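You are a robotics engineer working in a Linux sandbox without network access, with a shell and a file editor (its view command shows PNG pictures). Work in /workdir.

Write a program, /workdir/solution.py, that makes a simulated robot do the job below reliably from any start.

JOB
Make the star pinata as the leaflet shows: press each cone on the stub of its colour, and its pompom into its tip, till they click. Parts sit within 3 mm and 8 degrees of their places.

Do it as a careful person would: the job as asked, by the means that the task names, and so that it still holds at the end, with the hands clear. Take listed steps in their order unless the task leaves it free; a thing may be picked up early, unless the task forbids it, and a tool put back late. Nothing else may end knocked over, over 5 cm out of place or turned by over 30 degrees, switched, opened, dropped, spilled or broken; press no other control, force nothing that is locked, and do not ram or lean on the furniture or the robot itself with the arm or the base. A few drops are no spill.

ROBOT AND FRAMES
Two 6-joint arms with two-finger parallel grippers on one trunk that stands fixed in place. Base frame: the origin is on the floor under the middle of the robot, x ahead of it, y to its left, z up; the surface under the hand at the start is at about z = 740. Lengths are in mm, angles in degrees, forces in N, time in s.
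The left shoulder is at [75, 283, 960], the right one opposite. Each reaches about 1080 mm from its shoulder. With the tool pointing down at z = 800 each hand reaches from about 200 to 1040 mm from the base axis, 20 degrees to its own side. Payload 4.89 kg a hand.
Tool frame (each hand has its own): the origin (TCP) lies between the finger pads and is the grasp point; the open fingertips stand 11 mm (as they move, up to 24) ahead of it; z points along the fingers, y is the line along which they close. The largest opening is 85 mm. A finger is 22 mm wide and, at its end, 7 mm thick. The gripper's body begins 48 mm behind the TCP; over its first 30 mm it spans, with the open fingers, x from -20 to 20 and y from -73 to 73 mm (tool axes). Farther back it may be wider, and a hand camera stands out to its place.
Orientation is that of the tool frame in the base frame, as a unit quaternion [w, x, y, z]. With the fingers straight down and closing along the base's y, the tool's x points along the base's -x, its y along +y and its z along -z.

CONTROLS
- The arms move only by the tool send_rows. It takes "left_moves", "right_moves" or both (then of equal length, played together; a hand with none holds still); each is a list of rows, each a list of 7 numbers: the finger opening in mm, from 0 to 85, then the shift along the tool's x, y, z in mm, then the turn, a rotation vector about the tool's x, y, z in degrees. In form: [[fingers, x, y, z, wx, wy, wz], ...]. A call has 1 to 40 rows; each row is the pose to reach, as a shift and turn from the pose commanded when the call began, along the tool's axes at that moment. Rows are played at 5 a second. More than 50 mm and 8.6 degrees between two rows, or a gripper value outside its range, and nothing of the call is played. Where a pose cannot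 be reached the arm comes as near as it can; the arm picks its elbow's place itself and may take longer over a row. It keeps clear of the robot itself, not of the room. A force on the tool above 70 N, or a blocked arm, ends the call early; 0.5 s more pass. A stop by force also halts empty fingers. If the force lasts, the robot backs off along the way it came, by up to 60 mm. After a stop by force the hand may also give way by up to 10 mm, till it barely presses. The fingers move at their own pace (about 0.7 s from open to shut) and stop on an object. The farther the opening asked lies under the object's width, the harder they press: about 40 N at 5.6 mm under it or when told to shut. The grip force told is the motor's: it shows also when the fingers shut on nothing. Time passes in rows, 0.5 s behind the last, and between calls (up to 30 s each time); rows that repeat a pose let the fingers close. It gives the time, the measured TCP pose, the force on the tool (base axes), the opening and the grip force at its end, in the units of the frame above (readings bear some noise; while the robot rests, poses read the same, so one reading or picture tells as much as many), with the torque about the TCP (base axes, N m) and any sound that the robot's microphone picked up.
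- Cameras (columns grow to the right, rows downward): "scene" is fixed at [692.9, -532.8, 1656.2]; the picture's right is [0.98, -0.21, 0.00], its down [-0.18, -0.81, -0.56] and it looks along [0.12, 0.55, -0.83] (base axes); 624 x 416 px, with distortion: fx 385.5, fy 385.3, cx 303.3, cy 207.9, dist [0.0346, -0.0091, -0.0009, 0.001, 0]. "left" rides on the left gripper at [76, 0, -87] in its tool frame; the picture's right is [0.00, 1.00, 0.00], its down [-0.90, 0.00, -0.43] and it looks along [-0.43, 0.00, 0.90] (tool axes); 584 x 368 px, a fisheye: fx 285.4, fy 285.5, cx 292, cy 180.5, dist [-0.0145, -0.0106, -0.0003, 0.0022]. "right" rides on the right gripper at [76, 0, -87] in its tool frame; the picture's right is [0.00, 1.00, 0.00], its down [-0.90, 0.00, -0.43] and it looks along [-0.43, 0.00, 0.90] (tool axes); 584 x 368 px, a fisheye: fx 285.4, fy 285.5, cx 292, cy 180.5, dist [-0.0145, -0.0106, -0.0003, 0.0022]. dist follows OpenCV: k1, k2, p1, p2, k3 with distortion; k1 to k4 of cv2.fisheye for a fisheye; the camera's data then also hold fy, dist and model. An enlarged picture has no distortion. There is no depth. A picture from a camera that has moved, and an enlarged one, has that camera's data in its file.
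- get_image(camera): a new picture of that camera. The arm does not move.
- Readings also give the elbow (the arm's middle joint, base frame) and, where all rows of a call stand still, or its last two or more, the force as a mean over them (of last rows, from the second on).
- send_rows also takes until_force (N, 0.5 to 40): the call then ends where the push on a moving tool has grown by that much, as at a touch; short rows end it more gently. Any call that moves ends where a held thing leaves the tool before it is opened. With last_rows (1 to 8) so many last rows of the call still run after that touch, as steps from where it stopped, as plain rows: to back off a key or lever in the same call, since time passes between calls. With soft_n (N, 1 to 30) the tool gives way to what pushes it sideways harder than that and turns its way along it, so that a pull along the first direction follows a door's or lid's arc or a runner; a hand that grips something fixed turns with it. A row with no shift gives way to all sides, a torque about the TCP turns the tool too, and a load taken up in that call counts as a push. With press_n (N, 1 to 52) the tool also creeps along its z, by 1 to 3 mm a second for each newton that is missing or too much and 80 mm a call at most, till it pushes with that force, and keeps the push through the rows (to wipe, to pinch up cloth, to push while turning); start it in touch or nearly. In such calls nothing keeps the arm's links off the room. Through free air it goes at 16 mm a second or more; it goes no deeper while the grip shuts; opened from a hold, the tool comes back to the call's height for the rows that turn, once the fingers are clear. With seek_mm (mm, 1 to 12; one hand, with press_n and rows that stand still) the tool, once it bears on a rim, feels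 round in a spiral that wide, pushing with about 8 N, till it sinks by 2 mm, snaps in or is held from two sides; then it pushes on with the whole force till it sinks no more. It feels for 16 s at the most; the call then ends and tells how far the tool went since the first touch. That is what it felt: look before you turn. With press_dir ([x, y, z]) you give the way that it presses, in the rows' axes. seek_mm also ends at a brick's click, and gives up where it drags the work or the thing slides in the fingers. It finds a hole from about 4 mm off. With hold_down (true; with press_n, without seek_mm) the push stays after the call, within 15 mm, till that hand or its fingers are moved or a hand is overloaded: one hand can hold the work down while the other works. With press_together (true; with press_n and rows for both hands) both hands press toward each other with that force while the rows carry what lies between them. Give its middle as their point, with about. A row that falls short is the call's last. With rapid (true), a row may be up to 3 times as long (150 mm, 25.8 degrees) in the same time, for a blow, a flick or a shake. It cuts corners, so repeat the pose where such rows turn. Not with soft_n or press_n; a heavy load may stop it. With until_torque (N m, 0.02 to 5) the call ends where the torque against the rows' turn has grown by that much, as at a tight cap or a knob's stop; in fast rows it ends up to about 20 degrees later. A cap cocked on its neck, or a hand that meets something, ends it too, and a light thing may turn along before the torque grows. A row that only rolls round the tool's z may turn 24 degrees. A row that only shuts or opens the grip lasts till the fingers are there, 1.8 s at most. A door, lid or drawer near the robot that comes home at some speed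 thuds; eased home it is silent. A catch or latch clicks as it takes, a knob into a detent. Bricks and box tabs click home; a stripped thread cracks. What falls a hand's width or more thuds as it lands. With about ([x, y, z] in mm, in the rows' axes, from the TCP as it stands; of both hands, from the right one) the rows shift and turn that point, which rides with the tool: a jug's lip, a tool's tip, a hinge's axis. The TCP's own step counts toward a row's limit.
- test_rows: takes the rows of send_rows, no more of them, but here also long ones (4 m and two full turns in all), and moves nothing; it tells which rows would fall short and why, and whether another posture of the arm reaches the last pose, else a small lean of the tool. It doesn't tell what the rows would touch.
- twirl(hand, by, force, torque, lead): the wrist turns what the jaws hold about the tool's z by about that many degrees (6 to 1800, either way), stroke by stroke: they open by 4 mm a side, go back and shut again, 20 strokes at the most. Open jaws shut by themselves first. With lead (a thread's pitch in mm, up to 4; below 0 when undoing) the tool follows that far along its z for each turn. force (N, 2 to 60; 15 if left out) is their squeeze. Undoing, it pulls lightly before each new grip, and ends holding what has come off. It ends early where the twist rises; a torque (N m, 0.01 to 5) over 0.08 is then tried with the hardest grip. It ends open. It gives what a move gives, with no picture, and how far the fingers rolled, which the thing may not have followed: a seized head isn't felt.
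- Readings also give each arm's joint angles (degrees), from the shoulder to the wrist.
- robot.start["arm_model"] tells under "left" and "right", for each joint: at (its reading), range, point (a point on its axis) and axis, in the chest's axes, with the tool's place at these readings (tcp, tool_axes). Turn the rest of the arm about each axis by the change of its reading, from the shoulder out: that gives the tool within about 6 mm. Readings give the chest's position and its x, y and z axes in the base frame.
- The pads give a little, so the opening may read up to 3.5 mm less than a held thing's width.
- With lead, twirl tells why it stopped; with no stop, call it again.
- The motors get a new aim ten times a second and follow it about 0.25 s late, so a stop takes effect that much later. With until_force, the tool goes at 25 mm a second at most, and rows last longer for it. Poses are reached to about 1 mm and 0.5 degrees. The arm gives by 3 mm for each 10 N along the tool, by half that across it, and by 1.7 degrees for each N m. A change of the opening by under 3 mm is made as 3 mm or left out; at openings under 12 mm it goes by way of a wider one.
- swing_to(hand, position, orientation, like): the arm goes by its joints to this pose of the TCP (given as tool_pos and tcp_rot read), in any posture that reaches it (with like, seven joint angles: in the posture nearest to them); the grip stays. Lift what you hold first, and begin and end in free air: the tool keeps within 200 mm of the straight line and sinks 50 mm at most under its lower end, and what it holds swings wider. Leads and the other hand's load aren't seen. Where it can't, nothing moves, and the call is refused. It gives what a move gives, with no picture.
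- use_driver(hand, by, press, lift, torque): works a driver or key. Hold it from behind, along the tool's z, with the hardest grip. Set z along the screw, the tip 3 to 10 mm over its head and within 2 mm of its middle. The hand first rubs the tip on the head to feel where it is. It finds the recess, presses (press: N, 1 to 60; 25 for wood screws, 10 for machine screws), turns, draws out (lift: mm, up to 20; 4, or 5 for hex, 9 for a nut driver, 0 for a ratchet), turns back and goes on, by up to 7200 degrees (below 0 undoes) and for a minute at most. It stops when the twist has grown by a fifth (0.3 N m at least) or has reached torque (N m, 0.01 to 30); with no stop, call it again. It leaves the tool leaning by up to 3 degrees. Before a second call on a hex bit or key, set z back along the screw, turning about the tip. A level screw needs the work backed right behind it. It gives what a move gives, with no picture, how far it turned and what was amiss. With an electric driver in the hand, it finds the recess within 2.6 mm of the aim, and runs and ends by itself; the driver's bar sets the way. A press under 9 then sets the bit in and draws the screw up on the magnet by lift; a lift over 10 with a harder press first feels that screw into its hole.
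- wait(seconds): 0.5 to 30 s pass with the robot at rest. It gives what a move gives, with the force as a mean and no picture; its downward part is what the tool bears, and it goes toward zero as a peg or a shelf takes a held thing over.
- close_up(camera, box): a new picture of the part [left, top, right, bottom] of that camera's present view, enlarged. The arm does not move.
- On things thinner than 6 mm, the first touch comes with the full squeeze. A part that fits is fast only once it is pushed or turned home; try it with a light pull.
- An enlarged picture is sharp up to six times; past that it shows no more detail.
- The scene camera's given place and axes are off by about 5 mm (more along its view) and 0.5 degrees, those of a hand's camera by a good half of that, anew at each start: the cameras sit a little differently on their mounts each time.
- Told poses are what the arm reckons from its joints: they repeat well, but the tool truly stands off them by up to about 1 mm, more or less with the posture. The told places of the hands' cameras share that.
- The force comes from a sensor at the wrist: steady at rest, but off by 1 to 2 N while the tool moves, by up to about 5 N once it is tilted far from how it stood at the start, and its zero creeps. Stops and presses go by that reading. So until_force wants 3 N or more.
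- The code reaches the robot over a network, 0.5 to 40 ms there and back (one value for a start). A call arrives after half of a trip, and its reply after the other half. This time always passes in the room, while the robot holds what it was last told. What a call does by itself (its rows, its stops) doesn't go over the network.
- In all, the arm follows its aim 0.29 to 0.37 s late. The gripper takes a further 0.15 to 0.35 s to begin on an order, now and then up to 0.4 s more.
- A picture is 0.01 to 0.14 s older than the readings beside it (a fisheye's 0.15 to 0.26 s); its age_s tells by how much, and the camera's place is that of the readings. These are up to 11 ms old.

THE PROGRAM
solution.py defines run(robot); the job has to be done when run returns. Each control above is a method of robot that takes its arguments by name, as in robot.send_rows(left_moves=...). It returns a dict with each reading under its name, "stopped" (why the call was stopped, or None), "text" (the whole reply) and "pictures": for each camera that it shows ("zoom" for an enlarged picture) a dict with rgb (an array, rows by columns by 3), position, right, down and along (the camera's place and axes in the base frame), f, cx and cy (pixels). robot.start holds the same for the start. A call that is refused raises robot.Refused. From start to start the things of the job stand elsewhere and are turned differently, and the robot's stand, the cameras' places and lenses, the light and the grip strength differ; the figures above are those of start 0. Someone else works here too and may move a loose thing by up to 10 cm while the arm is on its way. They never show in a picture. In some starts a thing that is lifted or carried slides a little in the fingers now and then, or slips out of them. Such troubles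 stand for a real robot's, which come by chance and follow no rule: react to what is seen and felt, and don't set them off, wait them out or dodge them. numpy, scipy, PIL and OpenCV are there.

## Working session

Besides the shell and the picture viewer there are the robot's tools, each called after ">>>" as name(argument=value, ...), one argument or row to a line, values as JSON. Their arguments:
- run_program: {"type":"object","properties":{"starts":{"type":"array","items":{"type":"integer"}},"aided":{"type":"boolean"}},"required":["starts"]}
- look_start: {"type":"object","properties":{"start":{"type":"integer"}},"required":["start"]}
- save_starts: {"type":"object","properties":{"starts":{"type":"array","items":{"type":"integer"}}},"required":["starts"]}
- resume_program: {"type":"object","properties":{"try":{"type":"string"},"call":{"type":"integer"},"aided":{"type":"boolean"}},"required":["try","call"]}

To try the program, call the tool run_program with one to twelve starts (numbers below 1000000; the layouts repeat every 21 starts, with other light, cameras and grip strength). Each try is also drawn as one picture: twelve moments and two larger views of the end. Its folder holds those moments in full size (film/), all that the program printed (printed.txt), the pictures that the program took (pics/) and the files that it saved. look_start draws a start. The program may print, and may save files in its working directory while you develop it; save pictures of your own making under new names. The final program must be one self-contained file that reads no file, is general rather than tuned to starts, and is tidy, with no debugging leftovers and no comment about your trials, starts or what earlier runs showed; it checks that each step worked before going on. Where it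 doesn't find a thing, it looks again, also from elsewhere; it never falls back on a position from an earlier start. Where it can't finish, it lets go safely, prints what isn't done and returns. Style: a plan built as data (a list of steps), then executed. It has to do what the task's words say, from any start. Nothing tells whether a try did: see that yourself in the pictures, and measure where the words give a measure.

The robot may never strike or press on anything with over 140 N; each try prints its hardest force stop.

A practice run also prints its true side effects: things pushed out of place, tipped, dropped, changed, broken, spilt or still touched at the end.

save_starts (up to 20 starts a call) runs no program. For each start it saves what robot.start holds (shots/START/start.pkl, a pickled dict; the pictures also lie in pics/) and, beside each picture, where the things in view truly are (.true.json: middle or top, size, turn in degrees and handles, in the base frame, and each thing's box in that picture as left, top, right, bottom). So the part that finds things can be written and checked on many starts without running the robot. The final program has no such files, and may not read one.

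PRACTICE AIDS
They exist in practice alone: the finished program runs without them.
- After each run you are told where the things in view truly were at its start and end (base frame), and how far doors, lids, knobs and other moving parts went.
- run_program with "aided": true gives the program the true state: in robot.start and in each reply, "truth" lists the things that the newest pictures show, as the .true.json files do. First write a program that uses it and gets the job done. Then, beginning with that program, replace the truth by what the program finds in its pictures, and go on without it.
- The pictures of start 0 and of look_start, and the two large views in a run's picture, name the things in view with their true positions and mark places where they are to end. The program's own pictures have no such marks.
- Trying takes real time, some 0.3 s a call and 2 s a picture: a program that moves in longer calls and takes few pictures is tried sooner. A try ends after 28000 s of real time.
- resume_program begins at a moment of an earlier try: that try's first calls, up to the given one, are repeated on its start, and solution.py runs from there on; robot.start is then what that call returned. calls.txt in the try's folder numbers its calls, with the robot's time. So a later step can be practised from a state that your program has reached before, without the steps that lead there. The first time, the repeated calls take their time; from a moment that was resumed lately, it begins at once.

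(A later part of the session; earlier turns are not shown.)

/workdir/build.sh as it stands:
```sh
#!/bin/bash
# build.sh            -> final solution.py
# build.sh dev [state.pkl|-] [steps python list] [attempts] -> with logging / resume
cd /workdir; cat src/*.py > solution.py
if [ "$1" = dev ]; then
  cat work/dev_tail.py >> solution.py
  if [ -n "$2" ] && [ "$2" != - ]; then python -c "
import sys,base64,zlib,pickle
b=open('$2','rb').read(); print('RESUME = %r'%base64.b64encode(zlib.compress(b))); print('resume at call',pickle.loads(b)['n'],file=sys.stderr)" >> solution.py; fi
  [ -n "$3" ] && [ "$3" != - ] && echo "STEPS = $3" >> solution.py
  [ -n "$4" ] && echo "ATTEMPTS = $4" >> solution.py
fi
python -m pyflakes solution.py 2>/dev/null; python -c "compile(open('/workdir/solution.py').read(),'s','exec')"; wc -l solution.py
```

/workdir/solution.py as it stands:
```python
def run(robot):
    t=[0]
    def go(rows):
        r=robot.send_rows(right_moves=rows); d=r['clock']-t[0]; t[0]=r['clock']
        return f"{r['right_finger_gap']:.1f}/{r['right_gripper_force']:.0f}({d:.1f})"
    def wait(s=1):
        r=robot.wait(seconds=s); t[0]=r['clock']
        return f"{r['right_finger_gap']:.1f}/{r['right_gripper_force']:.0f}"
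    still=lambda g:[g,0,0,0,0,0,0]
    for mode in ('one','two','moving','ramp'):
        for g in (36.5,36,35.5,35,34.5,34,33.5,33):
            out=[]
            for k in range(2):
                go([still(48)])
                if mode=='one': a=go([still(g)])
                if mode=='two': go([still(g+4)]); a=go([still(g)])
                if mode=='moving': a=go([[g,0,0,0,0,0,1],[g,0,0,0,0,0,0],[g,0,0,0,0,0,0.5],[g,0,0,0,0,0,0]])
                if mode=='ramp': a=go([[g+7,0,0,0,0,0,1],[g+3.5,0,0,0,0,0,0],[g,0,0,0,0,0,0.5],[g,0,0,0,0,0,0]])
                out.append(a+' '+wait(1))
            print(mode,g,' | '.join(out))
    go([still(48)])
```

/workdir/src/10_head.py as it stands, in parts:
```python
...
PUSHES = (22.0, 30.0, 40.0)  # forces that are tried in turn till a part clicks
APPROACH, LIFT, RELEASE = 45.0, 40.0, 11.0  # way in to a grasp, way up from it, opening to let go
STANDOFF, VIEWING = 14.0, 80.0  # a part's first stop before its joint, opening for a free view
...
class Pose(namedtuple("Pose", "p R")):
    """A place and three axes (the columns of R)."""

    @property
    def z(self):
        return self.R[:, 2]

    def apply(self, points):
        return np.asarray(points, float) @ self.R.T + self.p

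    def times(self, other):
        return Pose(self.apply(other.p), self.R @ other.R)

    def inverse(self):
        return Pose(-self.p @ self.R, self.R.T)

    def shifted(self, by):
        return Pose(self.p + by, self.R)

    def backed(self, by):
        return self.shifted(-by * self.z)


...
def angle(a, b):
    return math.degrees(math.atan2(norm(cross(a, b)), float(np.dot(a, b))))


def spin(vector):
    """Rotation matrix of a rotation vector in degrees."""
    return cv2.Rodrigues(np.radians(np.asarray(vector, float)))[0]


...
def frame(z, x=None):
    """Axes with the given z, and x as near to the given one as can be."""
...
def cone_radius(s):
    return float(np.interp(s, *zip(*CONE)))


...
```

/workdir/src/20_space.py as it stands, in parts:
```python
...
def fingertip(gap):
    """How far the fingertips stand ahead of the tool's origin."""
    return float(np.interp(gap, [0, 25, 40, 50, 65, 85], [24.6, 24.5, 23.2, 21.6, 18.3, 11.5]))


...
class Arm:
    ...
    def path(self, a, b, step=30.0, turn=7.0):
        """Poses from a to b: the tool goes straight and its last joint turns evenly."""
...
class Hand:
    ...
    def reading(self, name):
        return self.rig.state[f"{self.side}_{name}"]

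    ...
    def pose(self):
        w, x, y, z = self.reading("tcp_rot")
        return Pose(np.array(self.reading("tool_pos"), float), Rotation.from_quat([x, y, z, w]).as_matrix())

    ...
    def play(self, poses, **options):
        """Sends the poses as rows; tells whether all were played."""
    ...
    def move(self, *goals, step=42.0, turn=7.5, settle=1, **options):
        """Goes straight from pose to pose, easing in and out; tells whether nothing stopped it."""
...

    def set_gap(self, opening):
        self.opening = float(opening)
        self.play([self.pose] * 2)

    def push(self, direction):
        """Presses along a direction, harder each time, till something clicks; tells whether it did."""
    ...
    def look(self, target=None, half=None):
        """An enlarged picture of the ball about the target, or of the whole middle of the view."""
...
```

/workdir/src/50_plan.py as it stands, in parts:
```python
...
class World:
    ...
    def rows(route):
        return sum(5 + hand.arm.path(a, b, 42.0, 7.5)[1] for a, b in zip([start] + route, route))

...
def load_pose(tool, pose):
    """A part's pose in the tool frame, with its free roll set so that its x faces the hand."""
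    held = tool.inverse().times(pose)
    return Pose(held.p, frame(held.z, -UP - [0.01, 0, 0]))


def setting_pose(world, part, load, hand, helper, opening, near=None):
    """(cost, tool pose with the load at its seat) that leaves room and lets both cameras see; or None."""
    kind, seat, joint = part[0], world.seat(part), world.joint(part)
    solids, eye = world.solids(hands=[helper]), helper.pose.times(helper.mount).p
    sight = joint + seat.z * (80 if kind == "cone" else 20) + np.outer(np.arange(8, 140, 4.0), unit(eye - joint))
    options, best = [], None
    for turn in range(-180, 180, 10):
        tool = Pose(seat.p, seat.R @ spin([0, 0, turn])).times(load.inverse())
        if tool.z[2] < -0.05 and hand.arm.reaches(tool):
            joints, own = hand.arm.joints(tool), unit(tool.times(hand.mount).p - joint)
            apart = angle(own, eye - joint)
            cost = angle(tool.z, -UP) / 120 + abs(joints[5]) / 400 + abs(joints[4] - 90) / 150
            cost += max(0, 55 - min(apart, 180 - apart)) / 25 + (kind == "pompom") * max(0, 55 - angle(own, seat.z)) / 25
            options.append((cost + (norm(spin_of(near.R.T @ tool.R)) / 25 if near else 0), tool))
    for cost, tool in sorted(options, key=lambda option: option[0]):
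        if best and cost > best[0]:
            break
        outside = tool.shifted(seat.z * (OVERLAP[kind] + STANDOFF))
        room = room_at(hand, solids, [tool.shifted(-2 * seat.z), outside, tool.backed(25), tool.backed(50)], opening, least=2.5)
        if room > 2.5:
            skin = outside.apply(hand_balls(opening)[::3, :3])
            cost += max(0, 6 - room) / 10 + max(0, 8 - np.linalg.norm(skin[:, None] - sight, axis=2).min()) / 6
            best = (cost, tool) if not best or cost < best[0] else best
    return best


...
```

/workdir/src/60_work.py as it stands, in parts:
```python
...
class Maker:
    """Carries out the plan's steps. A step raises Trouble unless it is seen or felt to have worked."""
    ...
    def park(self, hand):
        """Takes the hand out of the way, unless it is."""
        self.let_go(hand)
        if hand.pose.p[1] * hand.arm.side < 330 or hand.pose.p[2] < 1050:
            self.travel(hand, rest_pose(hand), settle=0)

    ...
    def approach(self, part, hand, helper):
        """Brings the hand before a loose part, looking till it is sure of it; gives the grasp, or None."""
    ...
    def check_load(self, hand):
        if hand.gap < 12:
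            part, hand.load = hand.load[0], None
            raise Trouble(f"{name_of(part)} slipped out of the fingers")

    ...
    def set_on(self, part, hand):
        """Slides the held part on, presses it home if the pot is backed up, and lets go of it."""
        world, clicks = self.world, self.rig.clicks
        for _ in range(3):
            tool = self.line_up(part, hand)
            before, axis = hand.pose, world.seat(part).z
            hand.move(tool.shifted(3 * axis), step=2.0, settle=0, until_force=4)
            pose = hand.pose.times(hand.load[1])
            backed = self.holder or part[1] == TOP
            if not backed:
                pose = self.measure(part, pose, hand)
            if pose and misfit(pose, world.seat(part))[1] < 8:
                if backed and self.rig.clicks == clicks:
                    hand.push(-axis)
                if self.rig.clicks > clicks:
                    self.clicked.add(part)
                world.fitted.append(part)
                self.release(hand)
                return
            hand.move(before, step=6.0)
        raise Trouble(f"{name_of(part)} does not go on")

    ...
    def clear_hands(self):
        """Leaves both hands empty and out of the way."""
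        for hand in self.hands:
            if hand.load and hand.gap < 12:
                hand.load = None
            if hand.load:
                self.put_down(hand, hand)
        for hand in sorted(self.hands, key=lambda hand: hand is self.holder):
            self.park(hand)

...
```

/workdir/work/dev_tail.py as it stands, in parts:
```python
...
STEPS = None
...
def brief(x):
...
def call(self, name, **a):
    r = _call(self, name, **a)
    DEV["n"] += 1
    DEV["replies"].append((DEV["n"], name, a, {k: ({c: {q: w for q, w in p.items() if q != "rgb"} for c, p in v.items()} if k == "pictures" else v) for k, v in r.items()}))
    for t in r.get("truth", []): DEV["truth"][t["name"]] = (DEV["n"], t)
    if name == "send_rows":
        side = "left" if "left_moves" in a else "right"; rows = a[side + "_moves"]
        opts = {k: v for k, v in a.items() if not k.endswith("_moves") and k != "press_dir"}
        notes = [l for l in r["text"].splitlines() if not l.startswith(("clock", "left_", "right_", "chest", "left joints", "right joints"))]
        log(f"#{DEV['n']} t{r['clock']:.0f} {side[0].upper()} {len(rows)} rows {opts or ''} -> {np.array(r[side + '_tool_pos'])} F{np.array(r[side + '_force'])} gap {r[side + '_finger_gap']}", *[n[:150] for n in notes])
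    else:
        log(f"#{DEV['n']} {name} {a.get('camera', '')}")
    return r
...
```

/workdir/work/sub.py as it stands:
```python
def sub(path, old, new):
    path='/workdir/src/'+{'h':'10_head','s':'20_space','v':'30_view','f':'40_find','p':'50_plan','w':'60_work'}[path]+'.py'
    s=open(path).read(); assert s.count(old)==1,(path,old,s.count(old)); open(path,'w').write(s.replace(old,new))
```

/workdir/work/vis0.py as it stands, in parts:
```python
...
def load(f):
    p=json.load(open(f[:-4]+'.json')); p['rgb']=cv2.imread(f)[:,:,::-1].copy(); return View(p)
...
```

```bash
cd /workdir; cat > work/exp_grip.py <<'EOF'

TESTS = [("orange", 76, 15, 9), ("yellow", 76, 6, 14), ("blue", 80, 0, 14), ("green", 76, 38, 19), ("purple", 76, 60, 20), ("pink", 80, 8, 9), ("red", 36, 14, 10)]
_options = grasp_options
def experiment(self):
    global grasp_options
    hand, world = self.hands[0], self.world
    self.park(self.hands[1])
    for colour, lean0, place0, ahead0 in TESTS:
        def options(kind, pose):
            axis, down = pose.z, frame(pose.z, -UP)[:, 0]
            upright = angle(axis, UP) < 25
            for lean, roll in itertools.product((lean0, lean0 - 10, lean0 + 10), range(-180, 180, 15) if upright else (0, 5, -5, 10, -10, 20, -20, 32, -32)):
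                side, c, s = spin(axis * roll) @ down, math.cos(math.radians(lean)), math.sin(math.radians(lean))
                plain = frame(side * s - axis * c, axis * s + side * c)
                for twist in (0, 180):
                    axes = plain @ spin([0, 0, twist]); width = 2 * cone_radius(place0 - 11)
                    for margin in (7, 4):
                        yield abs(lean - lean0) / 20 + (0 if upright else abs(roll) / 20) + twist / 300 - margin / 10, Pose(pose.p + axis * place0 - axes @ [0, 0, ahead0], axes), width + 2 * margin, width, 0
        grasp_options = options
        part = ("cone", colour)
        try:
            grasp = self.approach(part, hand, None)
        except Trouble as t:
            print("TROUBLE", t); continue
        if not grasp:
            print("RESULT none", colour); continue
        ready = hand.pose
        hand.move(grasp.tool, step=5.0, until_force=5)
        out = []
        g = grasp.width + 1
        for k in range(5):
            hand.set_gap(g if k < 4 else 0)
            out.append(f"{hand.opening:.1f}->{hand.gap}/{hand.reading('gripper_force')}" + ("CRACK" if "crack" in self.rig.state["text"] else ""))
            g -= 3.2
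        print("RESULT", colour, lean0, place0, ahead0, brief(load_pose(hand.pose, world.loose[part])), *out)
        hand.set_gap(grasp.opening); hand.move(ready, step=15.0)
Maker.experiment = experiment
PLAN.append(("experiment",)); STEPS = [len(PLAN) - 1]; ATTEMPTS = 1
EOF
./build.sh dev runs/013_start0/state_03.pkl; cat work/exp_grip.py >> solution.py
```

```text
2047 solution.pyresume at call 32
```

>>> resume_program(
  try="013_start0",
  call=32,
  aided=true,
)

```text
start 0: the program ran to its end; ended at 207 s after 80 calls; force stops 0; side effects: pinata cone blue broken; pinata cone orange broken; pinata cone pink broken; picture: runs/019_start0/film.png
truly, at the start (base frame, mm): papered pinata pot middle [779.0, 22.0, 812.0], turned -39.0 degrees; yellow cone middle [700.0, 303.0, 767.0], turned -158.0 degrees; red cone middle [880.0, 481.0, 795.0], turned -92.0 degrees; blue cone middle [721.0, 384.0, 765.0], turned 13.0 degrees; orange cone middle [809.0, 313.0, 765.0], turned -113.0 degrees; green cone middle [692.0, 510.0, 765.0], turned 97.0 degrees; pink cone middle [787.0, 380.0, 765.0], turned 2.0 degrees; purple cone middle [870.0, 407.0, 765.0], turned -115.0 degrees; yellow pompom middle [735.0, -210.0, 768.0], turned -90.0 degrees; red pompom middle [800.0, -145.0, 768.0], turned -90.0 degrees; blue pompom middle [865.0, -145.0, 768.0], turned -90.0 degrees; orange pompom middle [683.0, -166.0, 749.0], turned 69.0 degrees; green pompom middle [758.0, -338.0, 750.0], turned -19.0 degrees; pink pompom middle [670.0, -310.0, 750.0], turned -125.0 degrees; purple pompom middle [911.0, -279.0, 749.0], turned 60.0 degrees; pompom board middle [800.0, -210.0, 751.0], turned -90.0 degrees
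truly, at the end (base frame, mm): papered pinata pot middle [751.0, 19.0, 812.0], turned -39.0 degrees; yellow cone middle [700.0, 303.0, 766.0], turned -158.0 degrees; red cone middle [880.0, 481.0, 795.0], turned -92.0 degrees; blue cone middle [722.0, 384.0, 765.0], turned 12.0 degrees; orange cone middle [809.0, 313.0, 765.0], turned -113.0 degrees; green cone middle [692.0, 511.0, 765.0], turned 97.0 degrees; pink cone middle [787.0, 380.0, 765.0], turned 2.0 degrees; purple cone middle [870.0, 407.0, 765.0], turned -115.0 degrees; yellow pompom middle [735.0, -210.0, 768.0], turned -90.0 degrees; red pompom middle [800.0, -145.0, 768.0], turned -90.0 degrees; blue pompom middle [865.0, -145.0, 768.0], turned -90.0 degrees; orange pompom middle [683.0, -166.0, 749.0], turned 69.0 degrees; green pompom middle [758.0, -338.0, 750.0], turned -19.0 degrees; pink pompom middle [670.0, -310.0, 750.0], turned -125.0 degrees; purple pompom middle [911.0, -279.0, 749.0], turned 60.0 degrees; cone board middle [802.0, 407.0, 744.0], turned -92.0 degrees
 #93 [870. 407. 765.] tilt 101 yaw -115.0] like (0.83, 0.82) (0.4s)
= choose_grasp None (0.2s)
RESULT none purple
#94 t178 L 9 rows  -> [682.8 410.8 898.7] F[ 1.1 -1.3 -2.3] gap 80.4
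#95 close_up left
= locate 1/1 views pink cone mid [789.9 381.  761.9] az -91 tilt 97 [truth #95 [787. 380. 765.] tilt 101 yaw 2.0] like (0.81) (0.4s)
= choose_grasp None (0.1s)
#96 t181 L 8 rows  -> [746.3 446.  888.7] F[ 0.1 -0.4 -0.4] gap 80.4
#97 close_up left
= locate 2/2 views pink cone mid [787.1 380.7 766.2] az -88 tilt 102 [truth #97 [787. 380. 765.] tilt 101 yaw 2.0] like (0.80, 0.82) (0.6s)
= choose_grasp Grasp(cost -0.4 <[786.  414.4 782.4] z az 91.8 tilt 158.0 x az -88.2> open 58 direct False) load <[-7.9  0.  10.4] z az -0.0 tilt 100.0 x az 180.0> (0.0s)
#98 t185 L 14 rows  -> [786.4 397.7 823.7] F[-0.9 -0.1 -0.8] gap 58.5
#99 close_up left
= locate 3/3 views pink cone mid [787.4 380.7 765.7] az -88 tilt 102 [truth #99 [787. 380. 765.] tilt 101 yaw 2.0] like (0.80, 0.82, 0.83) (0.9s)
= choose_grasp Grasp(cost -0.4 <[786.3 414.3 782.1] z az 92.0 tilt 157.7 x az -88.0> open 58 direct False) load <[-7.9  0.  10.4] z az 0.0 tilt 100.0 x az -180.0> (0.0s)
#100 t186 L 1 rows  -> [787.3 397.5 823.7] F[-1.  -0.5 -0.9] gap 58.5
#101 t189 L 10 rows {'until_force': 5} -> [786.1 413.8 782.3] F[-0.6 -0.6 -0.8] gap 58.5
#102 t191 L 2 rows  -> [786.2 413.8 782.4] F[-1.  -0.8 -0.8] gap 45.3
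#103 t192 L 2 rows  -> [786.1 413.7 782.5] F[-0.8 -0.7 -0.6] gap 44.4
#104 t194 L 2 rows  -> [786.2 413.7 782.6] F[-0.7 -0.4 -0.7] gap 43.2
#105 t196 L 2 rows  -> [786.2 413.6 782.8] F[-0.8 -0.2  1.5] gap 41.1
#106 t197 L 2 rows  -> [786.4 413.5 782.8] F[-1.  -0.3  2.1] gap 39.9 heard: crack
RESULT pink 80 8 9 <[-8.3  0.1 11.3] z az 0.0 tilt 99.9 x az -180.0> 45.2->45.3/0.2 42.0->44.4/8.6 38.8->43.2/21.9 35.6->41.1/24.6 0.0->39.9/33.7CRACK
#107 t199 L 2 rows  -> [786.4 413.3 781.9] F[-0.9 -0.7 -1. ] gap 58.8
#108 t201 L 6 rows  -> [787.2 397.9 823.7] F[-0.6 -0.1 -1.4] gap 58.8
#109 t204 L 12 rows  -> [800.6 519.7 916.8] F[ 0.6 -0.5 -1.6] gap 80.7
#110 close_up left
= locate 1/1 views red cone mid [880.4 481.5 794.8] az 26 tilt 1 [truth #110 [880. 481. 795.] tilt 0 yaw -92.0] like (0.87) (0.2s)
= choose_grasp None (0.2s)
#111 t207 L 9 rows  -> [835.9 450.  934.3] F[ 0.1 -0.4 -1.8] gap 80.7
#112 close_up left
= locate 2/2 views red cone mid [879.8 481.4 795.7] az 43 tilt 1 [truth #112 [880. 481. 795.] tilt 0 yaw -92.0] like (0.87, 0.87) (0.3s)
= choose_grasp None (0.2s)
RESULT none red
LEFT []
```

```bash
cd /workdir; grep -E "RESULT|TROUBLE" runs/019_start0/printed.txt
```

```text
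RESULT orange 76 15 9 <[14.6 -0.3 13.6] z az -179.8 tilt 103.9 x az 0.2> 45.1->45.3/0.1 41.9->44.1/11.4 38.7->42.9/20.2 35.5->40.5/24.5CRACK 0.0->38.7/32.6
RESULT yellow 76 6 14 <[-5.6 -0.2 15.6] z az 0.3 tilt 103.8 x az -179.7> 45.2->45.6/0.1 42.0->44.4/12.0 38.8->44.1/23.3 35.6->42.9/34.1 0.0->42.9/34.1
RESULT blue 80 0 14 <[ 0.6 -0.  14.5] z az 0.3 tilt 99.9 x az -179.7> 45.2->45.6/0.1 42.0->44.4/11.9 38.8->43.2/21.3 35.6->41.1/24.2 0.0->39.9/34.0CRACK
RESULT green 76 38 19 <[-35.8  -0.1  28.8] z az 0.0 tilt 104.6 x az -180.0> 40.2->40.5/0.0 37.0->38.7/9.1 33.8->38.4/21.3 30.6->38.1/36.5 0.0->38.1/36.3
RESULT none purple
RESULT pink 80 8 9 <[-8.3  0.1 11.3] z az 0.0 tilt 99.9 x az -180.0> 45.2->45.3/0.2 42.0->44.4/8.6 38.8->43.2/21.9 35.6->41.1/24.6 0.0->39.9/33.7CRACK
RESULT none red
```

```bash
cd /workdir; grep -E "RESULT|choose_grasp Grasp|locate 2|locate 3|until_force" runs/019_start0/printed.txt | cut -c1-230; python - <<'EOF'
import pickle
R=pickle.load(open('runs/019_start0/replies.pkl','rb'))
for n,name,a,r in R:
    if name=='send_rows' and 'left_moves' in a and len(a['left_moves'])==2 and a['left_moves'][0][0]<46: print(n,r['clock'],round(a['left_moves'][0][0],1),r['left_finger_gap'],r['left_gripper_force'],r['left_force'],r['left_tool_pos'])
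EOF
```

```text
= choose_grasp Grasp(cost 0.1 <[833.7 302.5 779.7] z az -23.2 tilt 157.7 x az -23.2> open 58 direct False) load <[14.6  0.  12.6] z az -180.0 tilt 104.0 x az 0.0> (0.0s)
= locate 2/2 views orange cone mid [808.1 313.6 768.3] az 157 tilt 99 [truth #40 [809. 313. 765.] tilt 101 yaw -113.0] like (0.77, 0.78) (0.4s)
= choose_grasp Grasp(cost -0.1 <[832.9 303.  781.5] z az -23.3 tilt 156.8 x az -23.3> open 58 direct False) load <[14.6  0.  12.6] z az -180.0 tilt 104.0 x az 0.0> (0.0s)
#42 t84 L 11 rows {'until_force': 5} -> [832.7 302.8 781.6] F[ 0.3 -0.8 -0.7] gap 58.5
RESULT orange 76 15 9 <[14.6 -0.3 13.6] z az -179.8 tilt 103.9 x az 0.2> 45.1->45.3/0.1 41.9->44.1/11.4 38.7->42.9/20.2 35.5->40.5/24.5CRACK 0.0->38.7/32.6
= choose_grasp Grasp(cost -0.5 <[713.5 268.9 777.3] z az -67.1 tilt 173.7 x az 112.9> open 58 direct False) load <[-5.8  0.  15.5] z az 0.0 tilt 104.0 x az -180.0> (0.0s)
= locate 2/2 views yellow cone mid [699.4 303.9 767.8] az 112 tilt 85 [truth #54 [700. 303. 767.] tilt 83 yaw -158.0] like (0.69, 0.78) (0.5s)
= choose_grasp Grasp(cost -0.6 <[713.4 268.9 777.9] z az -68.3 tilt 171.4 x az 111.7> open 58 direct False) load <[-5.8  0.  15.5] z az 0.0 tilt 104.0 x az -180.0> (0.0s)
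#56 t112 L 11 rows {'until_force': 5} -> [713.5 268.8 777.8] F[-0.1  0.2  0.7] gap 58.5
RESULT yellow 76 6 14 <[-5.6 -0.2 15.6] z az 0.3 tilt 103.8 x az -179.7> 45.2->45.6/0.1 42.0->44.4/12.0 38.8->44.1/23.3 35.6->42.9/34.1 0.0->42.9/34.1
= choose_grasp Grasp(cost -0.5 <[712.  421.2 788.8] z az 103.7 tilt 157.3 x az -76.3> open 58 direct False) load <[ 0.  0. 14.] z az -0.0 tilt 100.0 x az 180.0> (0.0s)
= locate 2/2 views blue cone mid [722.  383.4 764.8] az -77 tilt 102 [truth #67 [721. 384. 765.] tilt 101 yaw 13.0] like (0.81, 0.81) (0.7s)
= choose_grasp Grasp(cost -0.6 <[713.1 421.9 787.5] z az 103.1 tilt 157.7 x az -76.9> open 58 direct False) load <[ 0.  0. 14.] z az 0.0 tilt 100.0 x az -180.0> (0.0s)
#69 t136 L 11 rows {'until_force': 5} -> [713.  422.4 787.5] F[-0.4 -0.4 -0.6] gap 58.5
RESULT blue 80 0 14 <[ 0.6 -0.  14.5] z az 0.3 tilt 99.9 x az -179.7> 45.2->45.6/0.1 42.0->44.4/11.9 38.8->43.2/21.3 35.6->41.1/24.2 0.0->39.9/34.0CRACK
= choose_grasp Grasp(cost -0.5 <[687.1 510.3 784.2] z az -173.6 tilt 170.4 x az 6.4> open 53 direct False) load <[-36.9   0.   28.2] z az -0.0 tilt 104.0 x az 180.0> (0.0s)
= locate 2/2 views green cone mid [691.6 511.  765.8] az 7 tilt 86 [truth #80 [692. 510. 765.] tilt 86 yaw 97.0] like (0.76, 0.79) (0.3s)
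= choose_grasp Grasp(cost -0.6 <[687.2 510.5 784. ] z az -173.0 tilt 169.6 x az 7.0> open 53 direct False) load <[-36.9   0.   28.2] z az -0.0 tilt 104.0 x az 180.0> (0.0s)
#82 t158 L 11 rows {'until_force': 5} -> [686.4 510.3 784.3] F[-0.3  0.5  0.9] gap 53.7
RESULT green 76 38 19 <[-35.8  -0.1  28.8] z az 0.0 tilt 104.6 x az -180.0> 40.2->40.5/0.0 37.0->38.7/9.1 33.8->38.4/21.3 30.6->38.1/36.5 0.0->38.1/36.3
= locate 2/2 views purple cone mid [869.3 407.6 766.3] az 155 tilt 101 [truth #93 [870. 407. 765.] tilt 101 yaw -115.0] like (0.83, 0.82) (0.4s)
RESULT none purple
= locate 2/2 views pink cone mid [787.1 380.7 766.2] az -88 tilt 102 [truth #97 [787. 380. 765.] tilt 101 yaw 2.0] like (0.80, 0.82) (0.6s)
= choose_grasp Grasp(cost -0.4 <[786.  414.4 782.4] z az 91.8 tilt 158.0 x az -88.2> open 58 direct False) load <[-7.9  0.  10.4] z az -0.0 tilt 100.0 x az 180.0> (0.0s)
= locate 3/3 views pink cone mid [787.4 380.7 765.7] az -88 tilt 102 [truth #99 [787. 380. 765.] tilt 101 yaw 2.0] like (0.80, 0.82, 0.83) (0.9s)
= choose_grasp Grasp(cost -0.4 <[786.3 414.3 782.1] z az 92.0 tilt 157.7 x az -88.0> open 58 direct False) load <[-7.9  0.  10.4] z az 0.0 tilt 100.0 x az -180.0> (0.0s)
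#101 t189 L 10 rows {'until_force': 5} -> [786.1 413.8 782.3] F[-0.6 -0.6 -0.8] gap 58.5
RESULT pink 80 8 9 <[-8.3  0.1 11.3] z az 0.0 tilt 99.9 x az -180.0> 45.2->45.3/0.2 42.0->44.4/8.6 38.8->43.2/21.9 35.6->41.1/24.6 0.0->39.9/33.7CRACK
= locate 2/2 views red cone mid [879.8 481.4 795.7] az 43 tilt 1 [truth #112 [880. 481. 795.] tilt 0 yaw -92.0] like (0.87, 0.87) (0.3s)
RESULT none red
43 85.4 45.1 45.3 0.1 [0.3, -0.5, -0.8] [832.7, 302.8, 781.6]
44 87.2 41.9 44.1 11.4 [0.3, -0.6, -0.7] [832.7, 302.8, 781.7]
45 89.3 38.7 42.9 20.2 [0.2, -0.4, -0.2] [832.6, 302.8, 781.9]
46 91.3 35.5 40.5 24.5 [0.5, -1.0, 1.8] [832.5, 302.8, 782.2]
47 92.3 0.0 38.7 32.6 [0.0, -0.6, 2.2] [832.4, 302.8, 782.4]
57 113.0 45.2 45.6 0.1 [0.1, 0.2, 0.7] [713.5, 268.9, 777.8]
58 114.8 42.0 44.4 12.0 [0.2, -0.2, 0.8] [713.6, 268.9, 777.9]
59 116.7 38.8 44.1 23.3 [-0.2, -0.3, 3.4] [713.6, 268.8, 777.9]
60 117.8 35.6 42.9 34.1 [-0.1, -0.2, 3.7] [713.6, 268.8, 778.1]
61 118.8 0.0 42.9 34.1 [-0.3, 0.0, 3.7] [713.6, 268.8, 778.1]
70 137.0 45.2 45.6 0.1 [-0.2, -0.6, -0.3] [713.0, 422.4, 787.5]
71 138.8 42.0 44.4 11.9 [-0.6, -0.5, -0.1] [713.0, 422.4, 787.7]
72 140.7 38.8 43.2 21.3 [-0.3, -0.5, -0.4] [713.0, 422.4, 787.8]
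73 142.6 35.6 41.1 24.2 [-0.6, -0.3, -0.2] [712.9, 422.3, 788.0]
74 144.4 0.0 39.9 34.0 [-0.4, -0.4, -0.1] [712.9, 422.3, 788.2]
83 159.7 40.2 40.5 0.0 [-0.2, 0.7, 0.8] [686.5, 510.2, 784.3]
84 160.8 37.0 38.7 9.1 [-0.2, 0.6, 1.0] [686.5, 510.3, 784.3]
85 162.1 33.8 38.4 21.3 [-0.1, 0.5, 1.3] [686.5, 510.3, 784.3]
86 163.5 30.6 38.1 36.5 [-0.4, 0.9, 0.9] [686.5, 510.2, 784.3]
87 164.6 0.0 38.1 36.3 [0.0, 0.5, 0.8] [686.5, 510.3, 784.3]
102 190.6 45.2 45.3 0.2 [-1.0, -0.8, -0.8] [786.2, 413.8, 782.4]
103 192.3 42.0 44.4 8.6 [-0.8, -0.7, -0.6] [786.1, 413.7, 782.5]
104 194.5 38.8 43.2 21.9 [-0.7, -0.4, -0.7] [786.2, 413.7, 782.6]
105 196.2 35.6 41.1 24.6 [-0.8, -0.2, 1.5] [786.2, 413.6, 782.8]
106 197.3 0.0 39.9 33.7 [-1.0, -0.3, 2.1] [786.4, 413.5, 782.8]
```

```bash
cd /workdir; python - <<'EOF'
s=open('work/exp_grip.py').read()
import re
s=re.sub(r'TESTS = .*', 'TESTS = [("orange", 90, 38, 16), ("yellow", 85, 38, 16), ("blue", 90, 32, 16), ("green", 76, 15, 12), ("purple", 95, 38, 17), ("pink", 90, 48, 18), ("red", 45, 44, 12)]', s, 1)
s=s.replace('''        g = grasp.width + 1
        for k in range(5):
            hand.set_gap(g if k < 4 else 0)
''','''        g = 0; at = hand.pose
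        for k in range(4):
            if k == 0: hand.set_gap(0)
            if k == 1: hand.move(at.shifted(30 * UP), step=14.0, settle=4); hand.look()
            if k == 2: self.rig.call("wait", seconds=3)
            if k == 3: hand.move(at, step=5.0)
''')
open('work/exp_grip.py','w').write(s)
EOF
./build.sh dev runs/013_start0/state_03.pkl; cat work/exp_grip.py >> solution.py
```

```text
2047 solution.py
<stdin>:3: DeprecationWarning: 'count' is passed as positional argument
resume at call 32
```

>>> resume_program(
  try="013_start0",
  call=32,
  aided=true,
)

```text
start 0: the program ran to its end; ended at 247 s after 96 calls; force stops 0; side effects: pinata cone blue broken; pinata cone orange broken; pinata cone pink broken; pinata cone purple broken; picture: runs/020_start0/film.png
truly, at the start (base frame, mm): papered pinata pot middle [779.0, 22.0, 812.0], turned -39.0 degrees; yellow cone middle [700.0, 303.0, 767.0], turned -158.0 degrees; red cone middle [880.0, 481.0, 795.0], turned -92.0 degrees; blue cone middle [721.0, 384.0, 765.0], turned 13.0 degrees; orange cone middle [809.0, 313.0, 765.0], turned -113.0 degrees; green cone middle [692.0, 510.0, 765.0], turned 97.0 degrees; pink cone middle [787.0, 380.0, 765.0], turned 2.0 degrees; purple cone middle [870.0, 407.0, 765.0], turned -115.0 degrees; yellow pompom middle [735.0, -210.0, 768.0], turned -90.0 degrees; red pompom middle [800.0, -145.0, 768.0], turned -90.0 degrees; blue pompom middle [865.0, -145.0, 768.0], turned -90.0 degrees; orange pompom middle [683.0, -166.0, 749.0], turned 69.0 degrees; green pompom middle [758.0, -338.0, 750.0], turned -19.0 degrees; pink pompom middle [670.0, -310.0, 750.0], turned -125.0 degrees; purple pompom middle [911.0, -279.0, 749.0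], turned 60.0 degrees; pompom board middle [800.0, -210.0, 751.0], turned -90.0 degrees
truly, at the end (base frame, mm): papered pinata pot middle [751.0, 19.0, 812.0], turned -39.0 degrees; yellow cone middle [700.0, 303.0, 767.0], turned -158.0 degrees; red cone middle [880.0, 480.0, 795.0], turned -92.0 degrees; blue cone middle [721.0, 383.0, 765.0], turned 14.0 degrees; orange cone middle [805.0, 305.0, 765.0], turned -116.0 degrees; green cone middle [691.0, 511.0, 765.0], turned 97.0 degrees; pink cone middle [786.0, 380.0, 765.0], turned 1.0 degrees; purple cone middle [870.0, 407.0, 765.0], turned -115.0 degrees; yellow pompom middle [735.0, -210.0, 768.0], turned -90.0 degrees; red pompom middle [800.0, -145.0, 768.0], turned -90.0 degrees; blue pompom middle [865.0, -145.0, 768.0], turned -90.0 degrees; orange pompom middle [683.0, -166.0, 749.0], turned 69.0 degrees; green pompom middle [758.0, -338.0, 750.0], turned -19.0 degrees; pink pompom middle [670.0, -310.0, 750.0], turned -125.0 degrees; purple pompom middle [911.0, -279.0, 749.0], turned 60.0 degrees; cone board middle [802.0, 407.0, 744.0], turned -92.0 degrees
] F[-0.6  0.1 -0.3] gap 49.2
#106 close_up left
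= locate 2/2 views pink cone mid [787.7 380.1 766.2] az -88 tilt 102 [truth #106 [787. 380. 765.] tilt 101 yaw 2.0] like (0.80, 0.83) (0.5s)
= choose_grasp Grasp(cost -0.5 <[787.9 374.2 783.4] z az 91.9 tilt 167.9 x az -88.1> open 49 direct False) load <[-48.   0.  18.] z az -0.0 tilt 90.0 x az -180.0> (0.0s)
#107 t207 L 1 rows  -> [788.8 365.3 828.3] F[-0.3 -0.3 -0.5] gap 49.2
#108 t210 L 11 rows {'until_force': 5} -> [787.1 374.3 783.4] F[-0.5 -0.1 -0.6] gap 49.2
#109 t212 L 2 rows  -> [787.1 374.2 782.5] F[-0.2  0.8  0.1] gap 31.2 heard: crack
#110 t214 L 9 rows  -> [787.2 373.9 813.5] F[-0.3 -0.1 -1. ] gap 30.9
#111 close_up left
#112 wait 
#113 t220 L 8 rows  -> [787.3 374.  783.4] F[-0.3  0.2 -0.3] gap 30.3
RESULT pink 90 48 18 <[-48.3  -0.9  18. ] z az 0.4 tilt 89.9 x az 2.4> 0.0->31.2/40.1CRACK 0.0->30.9/40.2 0.0->30.3/40.2 0.0->30.3/39.7
#114 t221 L 2 rows  -> [787.3 374.  783.4] F[-0.3  0.5 -0.1] gap 49.5
#115 t223 L 7 rows  -> [788.8 365.7 828.3] F[-0.7 -0.2 -0.9] gap 49.5
#116 t226 L 10 rows  -> [798.7 515.9 919.6] F[ 0.9 -0.6 -1.2] gap 80.4
#117 close_up left
= locate 1/1 views red cone mid [880.7 481.7 794.3] az 26 tilt 1 [truth #117 [880. 481. 795.] tilt 0 yaw -92.0] like (0.87) (0.2s)
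= choose_grasp Grasp(cost -0.4 <[877.1 489.4 800.9] z az -65.1 tilt 135.0 x az -62.7> open 51 direct False) load <[-31.1   0.   43.1] z az 0.0 tilt 135.0 x az -180.0> (0.1s)
#118 t229 L 11 rows  -> [863.4 518.  832.3] F[0.9 0.4 0.2] gap 51.6
#119 close_up left
= locate 2/2 views red cone mid [880.1 481.6 795.3] az 79 tilt 1 [truth #119 [880. 481. 795.] tilt 0 yaw -92.0] like (0.86, 0.74) (0.5s)
= choose_grasp Grasp(cost -0.3 <[877.3 489.7 801.8] z az -71.2 tilt 134.1 x az -70.2> open 51 direct False) load <[-31.1   0.   43.1] z az 0.0 tilt 135.0 x az -180.0> (0.0s)
#120 t231 L 1 rows  -> [866.8 519.8 833.3] F[0.4 0.2 0.3] gap 51.6
#121 t234 L 10 rows {'until_force': 5} -> [877.5 490.4 802. ] F[0.4 0.6 0.9] gap 51.6
#122 t236 L 2 rows  -> [877.5 490.4 802. ] F[0.1 0.5 0.6] gap 34.5
#123 t238 L 9 rows  -> [877.5 490.4 831.8] F[0.8 0.2 0.1] gap 34.5
#124 close_up left
#125 wait 
#126 t244 L 7 rows  -> [877.6 490.3 802.2] F[0.4 1.  0.5] gap 34.5
RESULT red 45 44 12 <[-31.3   0.3  43.6] z az 0.3 tilt 134.7 x az -179.7> 0.0->34.5/35.1 0.0->34.5/35.6 0.0->34.5/35.6 0.0->34.5/34.8
#127 t245 L 2 rows  -> [877.6 490.3 802.3] F[0.5 1.  0.8] gap 51.3
#128 t247 L 6 rows  -> [867.  519.9 832.9] F[0.7 0.1 0.6] gap 51.3
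LEFT []
```

```bash
cd /workdir; grep -E "RESULT|TROUBLE" runs/020_start0/printed.txt
```

```text
RESULT orange 90 38 16 <[-37.1   1.2  16.9] z az -0.3 tilt 90.2 x az -179.4> 0.0->33.6/39.7CRACK 0.0->33.3/39.6 0.0->32.7/39.8 0.0->32.7/39.6
RESULT yellow 85 38 16 <[-37.   -0.4  19.3] z az 0.2 tilt 95.1 x az -179.8> 0.0->37.2/40.2 0.0->36.9/39.6 0.0->36.9/39.7 0.0->36.9/39.4
RESULT blue 90 32 16 <[-31.9  -0.1  16.4] z az 0.2 tilt 89.8 x az 0.9> 0.0->38.4/35.0CRACK 0.0->38.4/34.4 0.0->38.4/34.5 0.0->38.4/34.1
RESULT green 76 15 12 <[-14.1  -0.1  16.3] z az -0.2 tilt 103.9 x az 179.8> 0.0->42.0/34.5 0.0->42.0/35.0 0.0->42.0/34.5 0.0->42.0/34.5
RESULT purple 95 38 17 <[-36.9  -0.2   7.1] z az -0.3 tilt 74.9 x az -0.3> 0.0->36.0/34.6CRACK 0.0->36.0/34.5 0.0->36.0/34.4 0.0->36.0/34.9
RESULT pink 90 48 18 <[-48.3  -0.9  18. ] z az 0.4 tilt 89.9 x az 2.4> 0.0->31.2/40.1CRACK 0.0->30.9/40.2 0.0->30.3/40.2 0.0->30.3/39.7
RESULT red 45 44 12 <[-31.3   0.3  43.6] z az 0.3 tilt 134.7 x az -179.7> 0.0->34.5/35.1 0.0->34.5/35.6 0.0->34.5/35.6 0.0->34.5/34.8
```

```bash
cd /workdir
python - <<'EOF'
import sys; sys.path.insert(0,'work')
from sub import sub
sub('h','APPROACH, LIFT, RELEASE =','SQUEEZE = 4.3  # how far under a part\'s width the fingers are sent: card caves in under a full grip\nAPPROACH, LIFT, RELEASE =')
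sub('p','''def setting_pose(''','''def pinched_width(kind, load):
    """The width at which the pads meet a part that has this pose in the tool frame."""
    if kind == "pompom":
        return 2 * BALL
    pad = np.array(list(itertools.product(np.linspace(-11, 11, 23), [load.p[1]], fingertip(40) - np.arange(38))))
    x, y, s = load.inverse().apply(pad).T
    return 2 * math.sqrt(max(0.0, (np.interp(s, *zip(*CONE), left=0.0, right=0.0) ** 2 - x * x - y * y).max()))


def setting_pose(''')
sub('s','''    def set_gap(self, opening):
        self.opening = float(opening)
        self.play([self.pose] * 2)
''','''    @property
    def grips(self):
        """Whether something keeps the fingers from the opening asked."""
        return self.gap - self.opening > 1.5

    def set_gap(self, opening):
        self.opening = max(0.0, float(opening))
        self.play([self.pose] * 2)
''')
sub('w','''            hand.set_gap(0)
            if -5.5 < hand.gap - grasp.width < 3:
                hand.load = (part, load_pose(hand.pose, world.loose.pop(part)))
''','''            load = load_pose(hand.pose, world.loose[part])
            hand.set_gap(pinched_width(part[0], load) - SQUEEZE)
            if hand.grips and hand.gap - hand.opening < SQUEEZE + 3:
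                hand.load = (part, load)
                del world.loose[part]
''')
sub('w','''        if hand.gap < 12:
            part, hand.load''','''        """Makes sure that the hand still has its load; a grip that has slackened is taken up."""
        if not hand.grips:
            hand.set_gap(hand.gap - SQUEEZE)
        if not hand.grips:
            part, hand.load''')
sub('w','''            if hand.load and hand.gap < 12:''','''            if hand.load and not hand.grips:''')
sub('w','''        hand.set_gap(0)
        self.holder = hand
        if not -5 < hand.gap - width < 3:''','''        hand.set_gap(width - SQUEEZE if ("cone", TOP) in world.fitted else 0)
        self.holder = hand
        if not hand.grips or abs(hand.gap - width) > 4:''')
sub('w','''                if backed and self.rig.clicks == clicks:
                    hand.push(-axis)
''','')
sub('w','''            backed = self.holder or part[1] == TOP
            if not backed:
''','''            if not self.holder and part[1] != TOP:
''')
sub('w','Slides the held part on, presses it home if the pot is backed up, and lets go of it.','Slides the held part on as far as it goes lightly, and lets go of it.')
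s=open('work/dev_tail.py').read()
s=s.replace("gap {r[side + '_finger_gap']}\"","gap {r[side + '_finger_gap']}/{r[side + '_gripper_force']:.0f} of {rows[-1][0]:.1f}\"")
open('work/dev_tail.py','w').write(s)
EOF
./build.sh dev runs/013_start0/state_03.pkl "range(3,5)" 1
```

```text
2066 solution.py
resume at call 32
```

>>> resume_program(
  try="013_start0",
  call=32,
  aided=true,
)

```text
start 0: the program ran to its end; ended at 119 s after 35 calls; force stops 0; side effects: pinata pot is still touched; picture: runs/021_start0/film.png
truly, at the start (base frame, mm): papered pinata pot middle [779.0, 22.0, 812.0], turned -39.0 degrees; yellow cone middle [700.0, 303.0, 767.0], turned -158.0 degrees; red cone middle [880.0, 481.0, 795.0], turned -92.0 degrees; blue cone middle [721.0, 384.0, 765.0], turned 13.0 degrees; orange cone middle [809.0, 313.0, 765.0], turned -113.0 degrees; green cone middle [692.0, 510.0, 765.0], turned 97.0 degrees; pink cone middle [787.0, 380.0, 765.0], turned 2.0 degrees; purple cone middle [870.0, 407.0, 765.0], turned -115.0 degrees; yellow pompom middle [735.0, -210.0, 768.0], turned -90.0 degrees; red pompom middle [800.0, -145.0, 768.0], turned -90.0 degrees; blue pompom middle [865.0, -145.0, 768.0], turned -90.0 degrees; orange pompom middle [683.0, -166.0, 749.0], turned 69.0 degrees; green pompom middle [758.0, -338.0, 750.0], turned -19.0 degrees; pink pompom middle [670.0, -310.0, 750.0], turned -125.0 degrees; purple pompom middle [911.0, -279.0, 749.0], turned 60.0 degrees; pompom board middle [800.0, -210.0, 751.0], turned -90.0 degrees
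truly, at the end (base frame, mm): papered pinata pot middle [751.0, 18.0, 813.0], turned -8.0 degrees; yellow cone middle [700.0, 303.0, 767.0], turned -158.0 degrees; red cone middle [880.0, 481.0, 795.0], turned -92.0 degrees; blue cone middle [721.0, 384.0, 765.0], turned 13.0 degrees; orange cone middle [715.0, 110.0, 871.0], turned -150.0 degrees; green cone middle [692.0, 510.0, 765.0], turned 97.0 degrees; pink cone middle [787.0, 380.0, 765.0], turned 1.0 degrees; purple cone middle [870.0, 407.0, 765.0], turned -115.0 degrees; yellow pompom middle [735.0, -210.0, 768.0], turned -90.0 degrees; red pompom middle [800.0, -145.0, 768.0], turned -90.0 degrees; blue pompom middle [865.0, -145.0, 768.0], turned -90.0 degrees; orange pompom middle [683.0, -166.0, 749.0], turned 69.0 degrees; green pompom middle [758.0, -338.0, 750.0], turned -19.0 degrees; pink pompom middle [670.0, -310.0, 750.0], turned -125.0 degrees; purple pompom middle [911.0, -279.0, 749.0], turned 60.0 degrees; pompom board middle [800.0, -210.0, 751.0], turned -90.0 degrees
 orange cone mid [705.2 132.  889.3] az 112 tilt 63 [truth #48 [705. 132. 888.] tilt 63 yaw -144.0] | pot [751.2  18.6 831.2] yaw -8.4 [truth #48 [750.  19. 812.] tilt 0 yaw -8.0] (0.3s)
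  #49 t91 L 2 rows  -> [719.9 105.1 889.7] F[-0.1  0.6  0.1] gap 42.9/16 of 39.8
  #50 t94 L 14 rows {'until_force': 4} -> [728.6  81.7 878.8] F[-0.3  0.2  0.3] gap 42.9/15 of 39.8
  #51 close_up left
  #52 close_up right
  = measure in seat frame [-0.6  0.1  3.4] lean 0.2 moved [ 0.6 -0.2 -0.2] 0.1 | orange cone mid [715.3 108.5 877.2] az 112 tilt 65 [truth #52 [715. 109. 876.] tilt 65 yaw -145.0] | pot [751.3  18.2 831.6] yaw -8.2 [truth #52 [750.  19. 812.] tilt 0 yaw -8.0] (0.3s)
  #53 t96 L 2 rows  -> [728.6  81.6 878.8] F[0.  0.5 0.3] gap 55.2/0 of 54.9
  #54 t98 L 6 rows  -> [738.2  78.2 921.9] F[-0.7  0.1  0.4] gap 55.2/0 of 54.9
press (cone, orange) left
  #55 t102 L 15 rows  -> [679.  197.3 924.4] F[1.1 0.1 0.6] gap 0.0/24 of 0.0
  hold right 187.00
    #56 t104 R 10 rows  -> [751.5  17.7 954.9] F[0.1 0.7 0.4] gap 54.0/0 of 54.0
    #57 close_up right
    = pot_likeness 0.90 (0.0s)
    = locate_pot [749.7  19.4 831.1] yaw -7.9 [truth #57 [750.  19. 812.] tilt 0 yaw -8.0] (0.1s)
    #58 t107 R 10 rows {'until_force': 7} -> [749.7  19.2 914.4] F[0.3 0.6 0.6] gap 54.0/0 of 54.0
    #59 t109 R 2 rows  -> [749.7  18.7 914.5] F[ 0.2 -1.7  0.5] gap 36.0/40 of 0.0
  #60 t110 L 1 rows  -> [687.  173.5 909.3] F[0.4 0.  0.4] gap 0.0/24 of 0.0
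  #61 t111 L 5 rows {'until_force': 4} -> [690.  167.3 906. ] F[0.7 1.2 1.1] gap 0.0/24 of 0.0 stopped in row 5 (left hand): the force on the tool changed by as much as was asked; the commanded pose now lies on the row's line, as far along as th
  #62 t113 L 6 rows {'press_n': 22.0} -> [693.  162.5 905.6] F[-5.9 14.5 10.7] gap 0.0/30 of 0.0
  #63 t115 L 6 rows {'press_n': 30.0} -> [693.6 160.9 905.9] F[-9.3 22.7 17.6] gap 0.0/30 of 0.0
  #64 t117 L 6 rows {'press_n': 40.0} -> [695.3 157.6 904.4] F[-12.2  28.6  21.4] gap 0.0/30 of 0.0
  #65 t119 L 7 rows  -> [678.  192.4 915.8] F[1.1 0.1 0.8] gap 0.0/24 of 0.0
check (cone, orange) left
  #66 close_up left
  #67 close_up right
  = measure in seat frame [ 0.2 -0.2  3.8] lean 6.0 moved [0.5 3.3 1.3] 6.5 | orange cone mid [714.6 111.9 871.8] az 111 tilt 71 [truth #67 [715. 110. 871.] tilt 72 yaw -150.0] | pot [751.2  19.3 830.9] yaw -8.4 [truth #67 [751.  18. 813.] tilt 1 yaw -8.0] (0.2s)
fit cone orange: the orange cone is not home
LEFT [('fit', 'cone', 'orange'), ('fit', 'cone', 'blue')]
```

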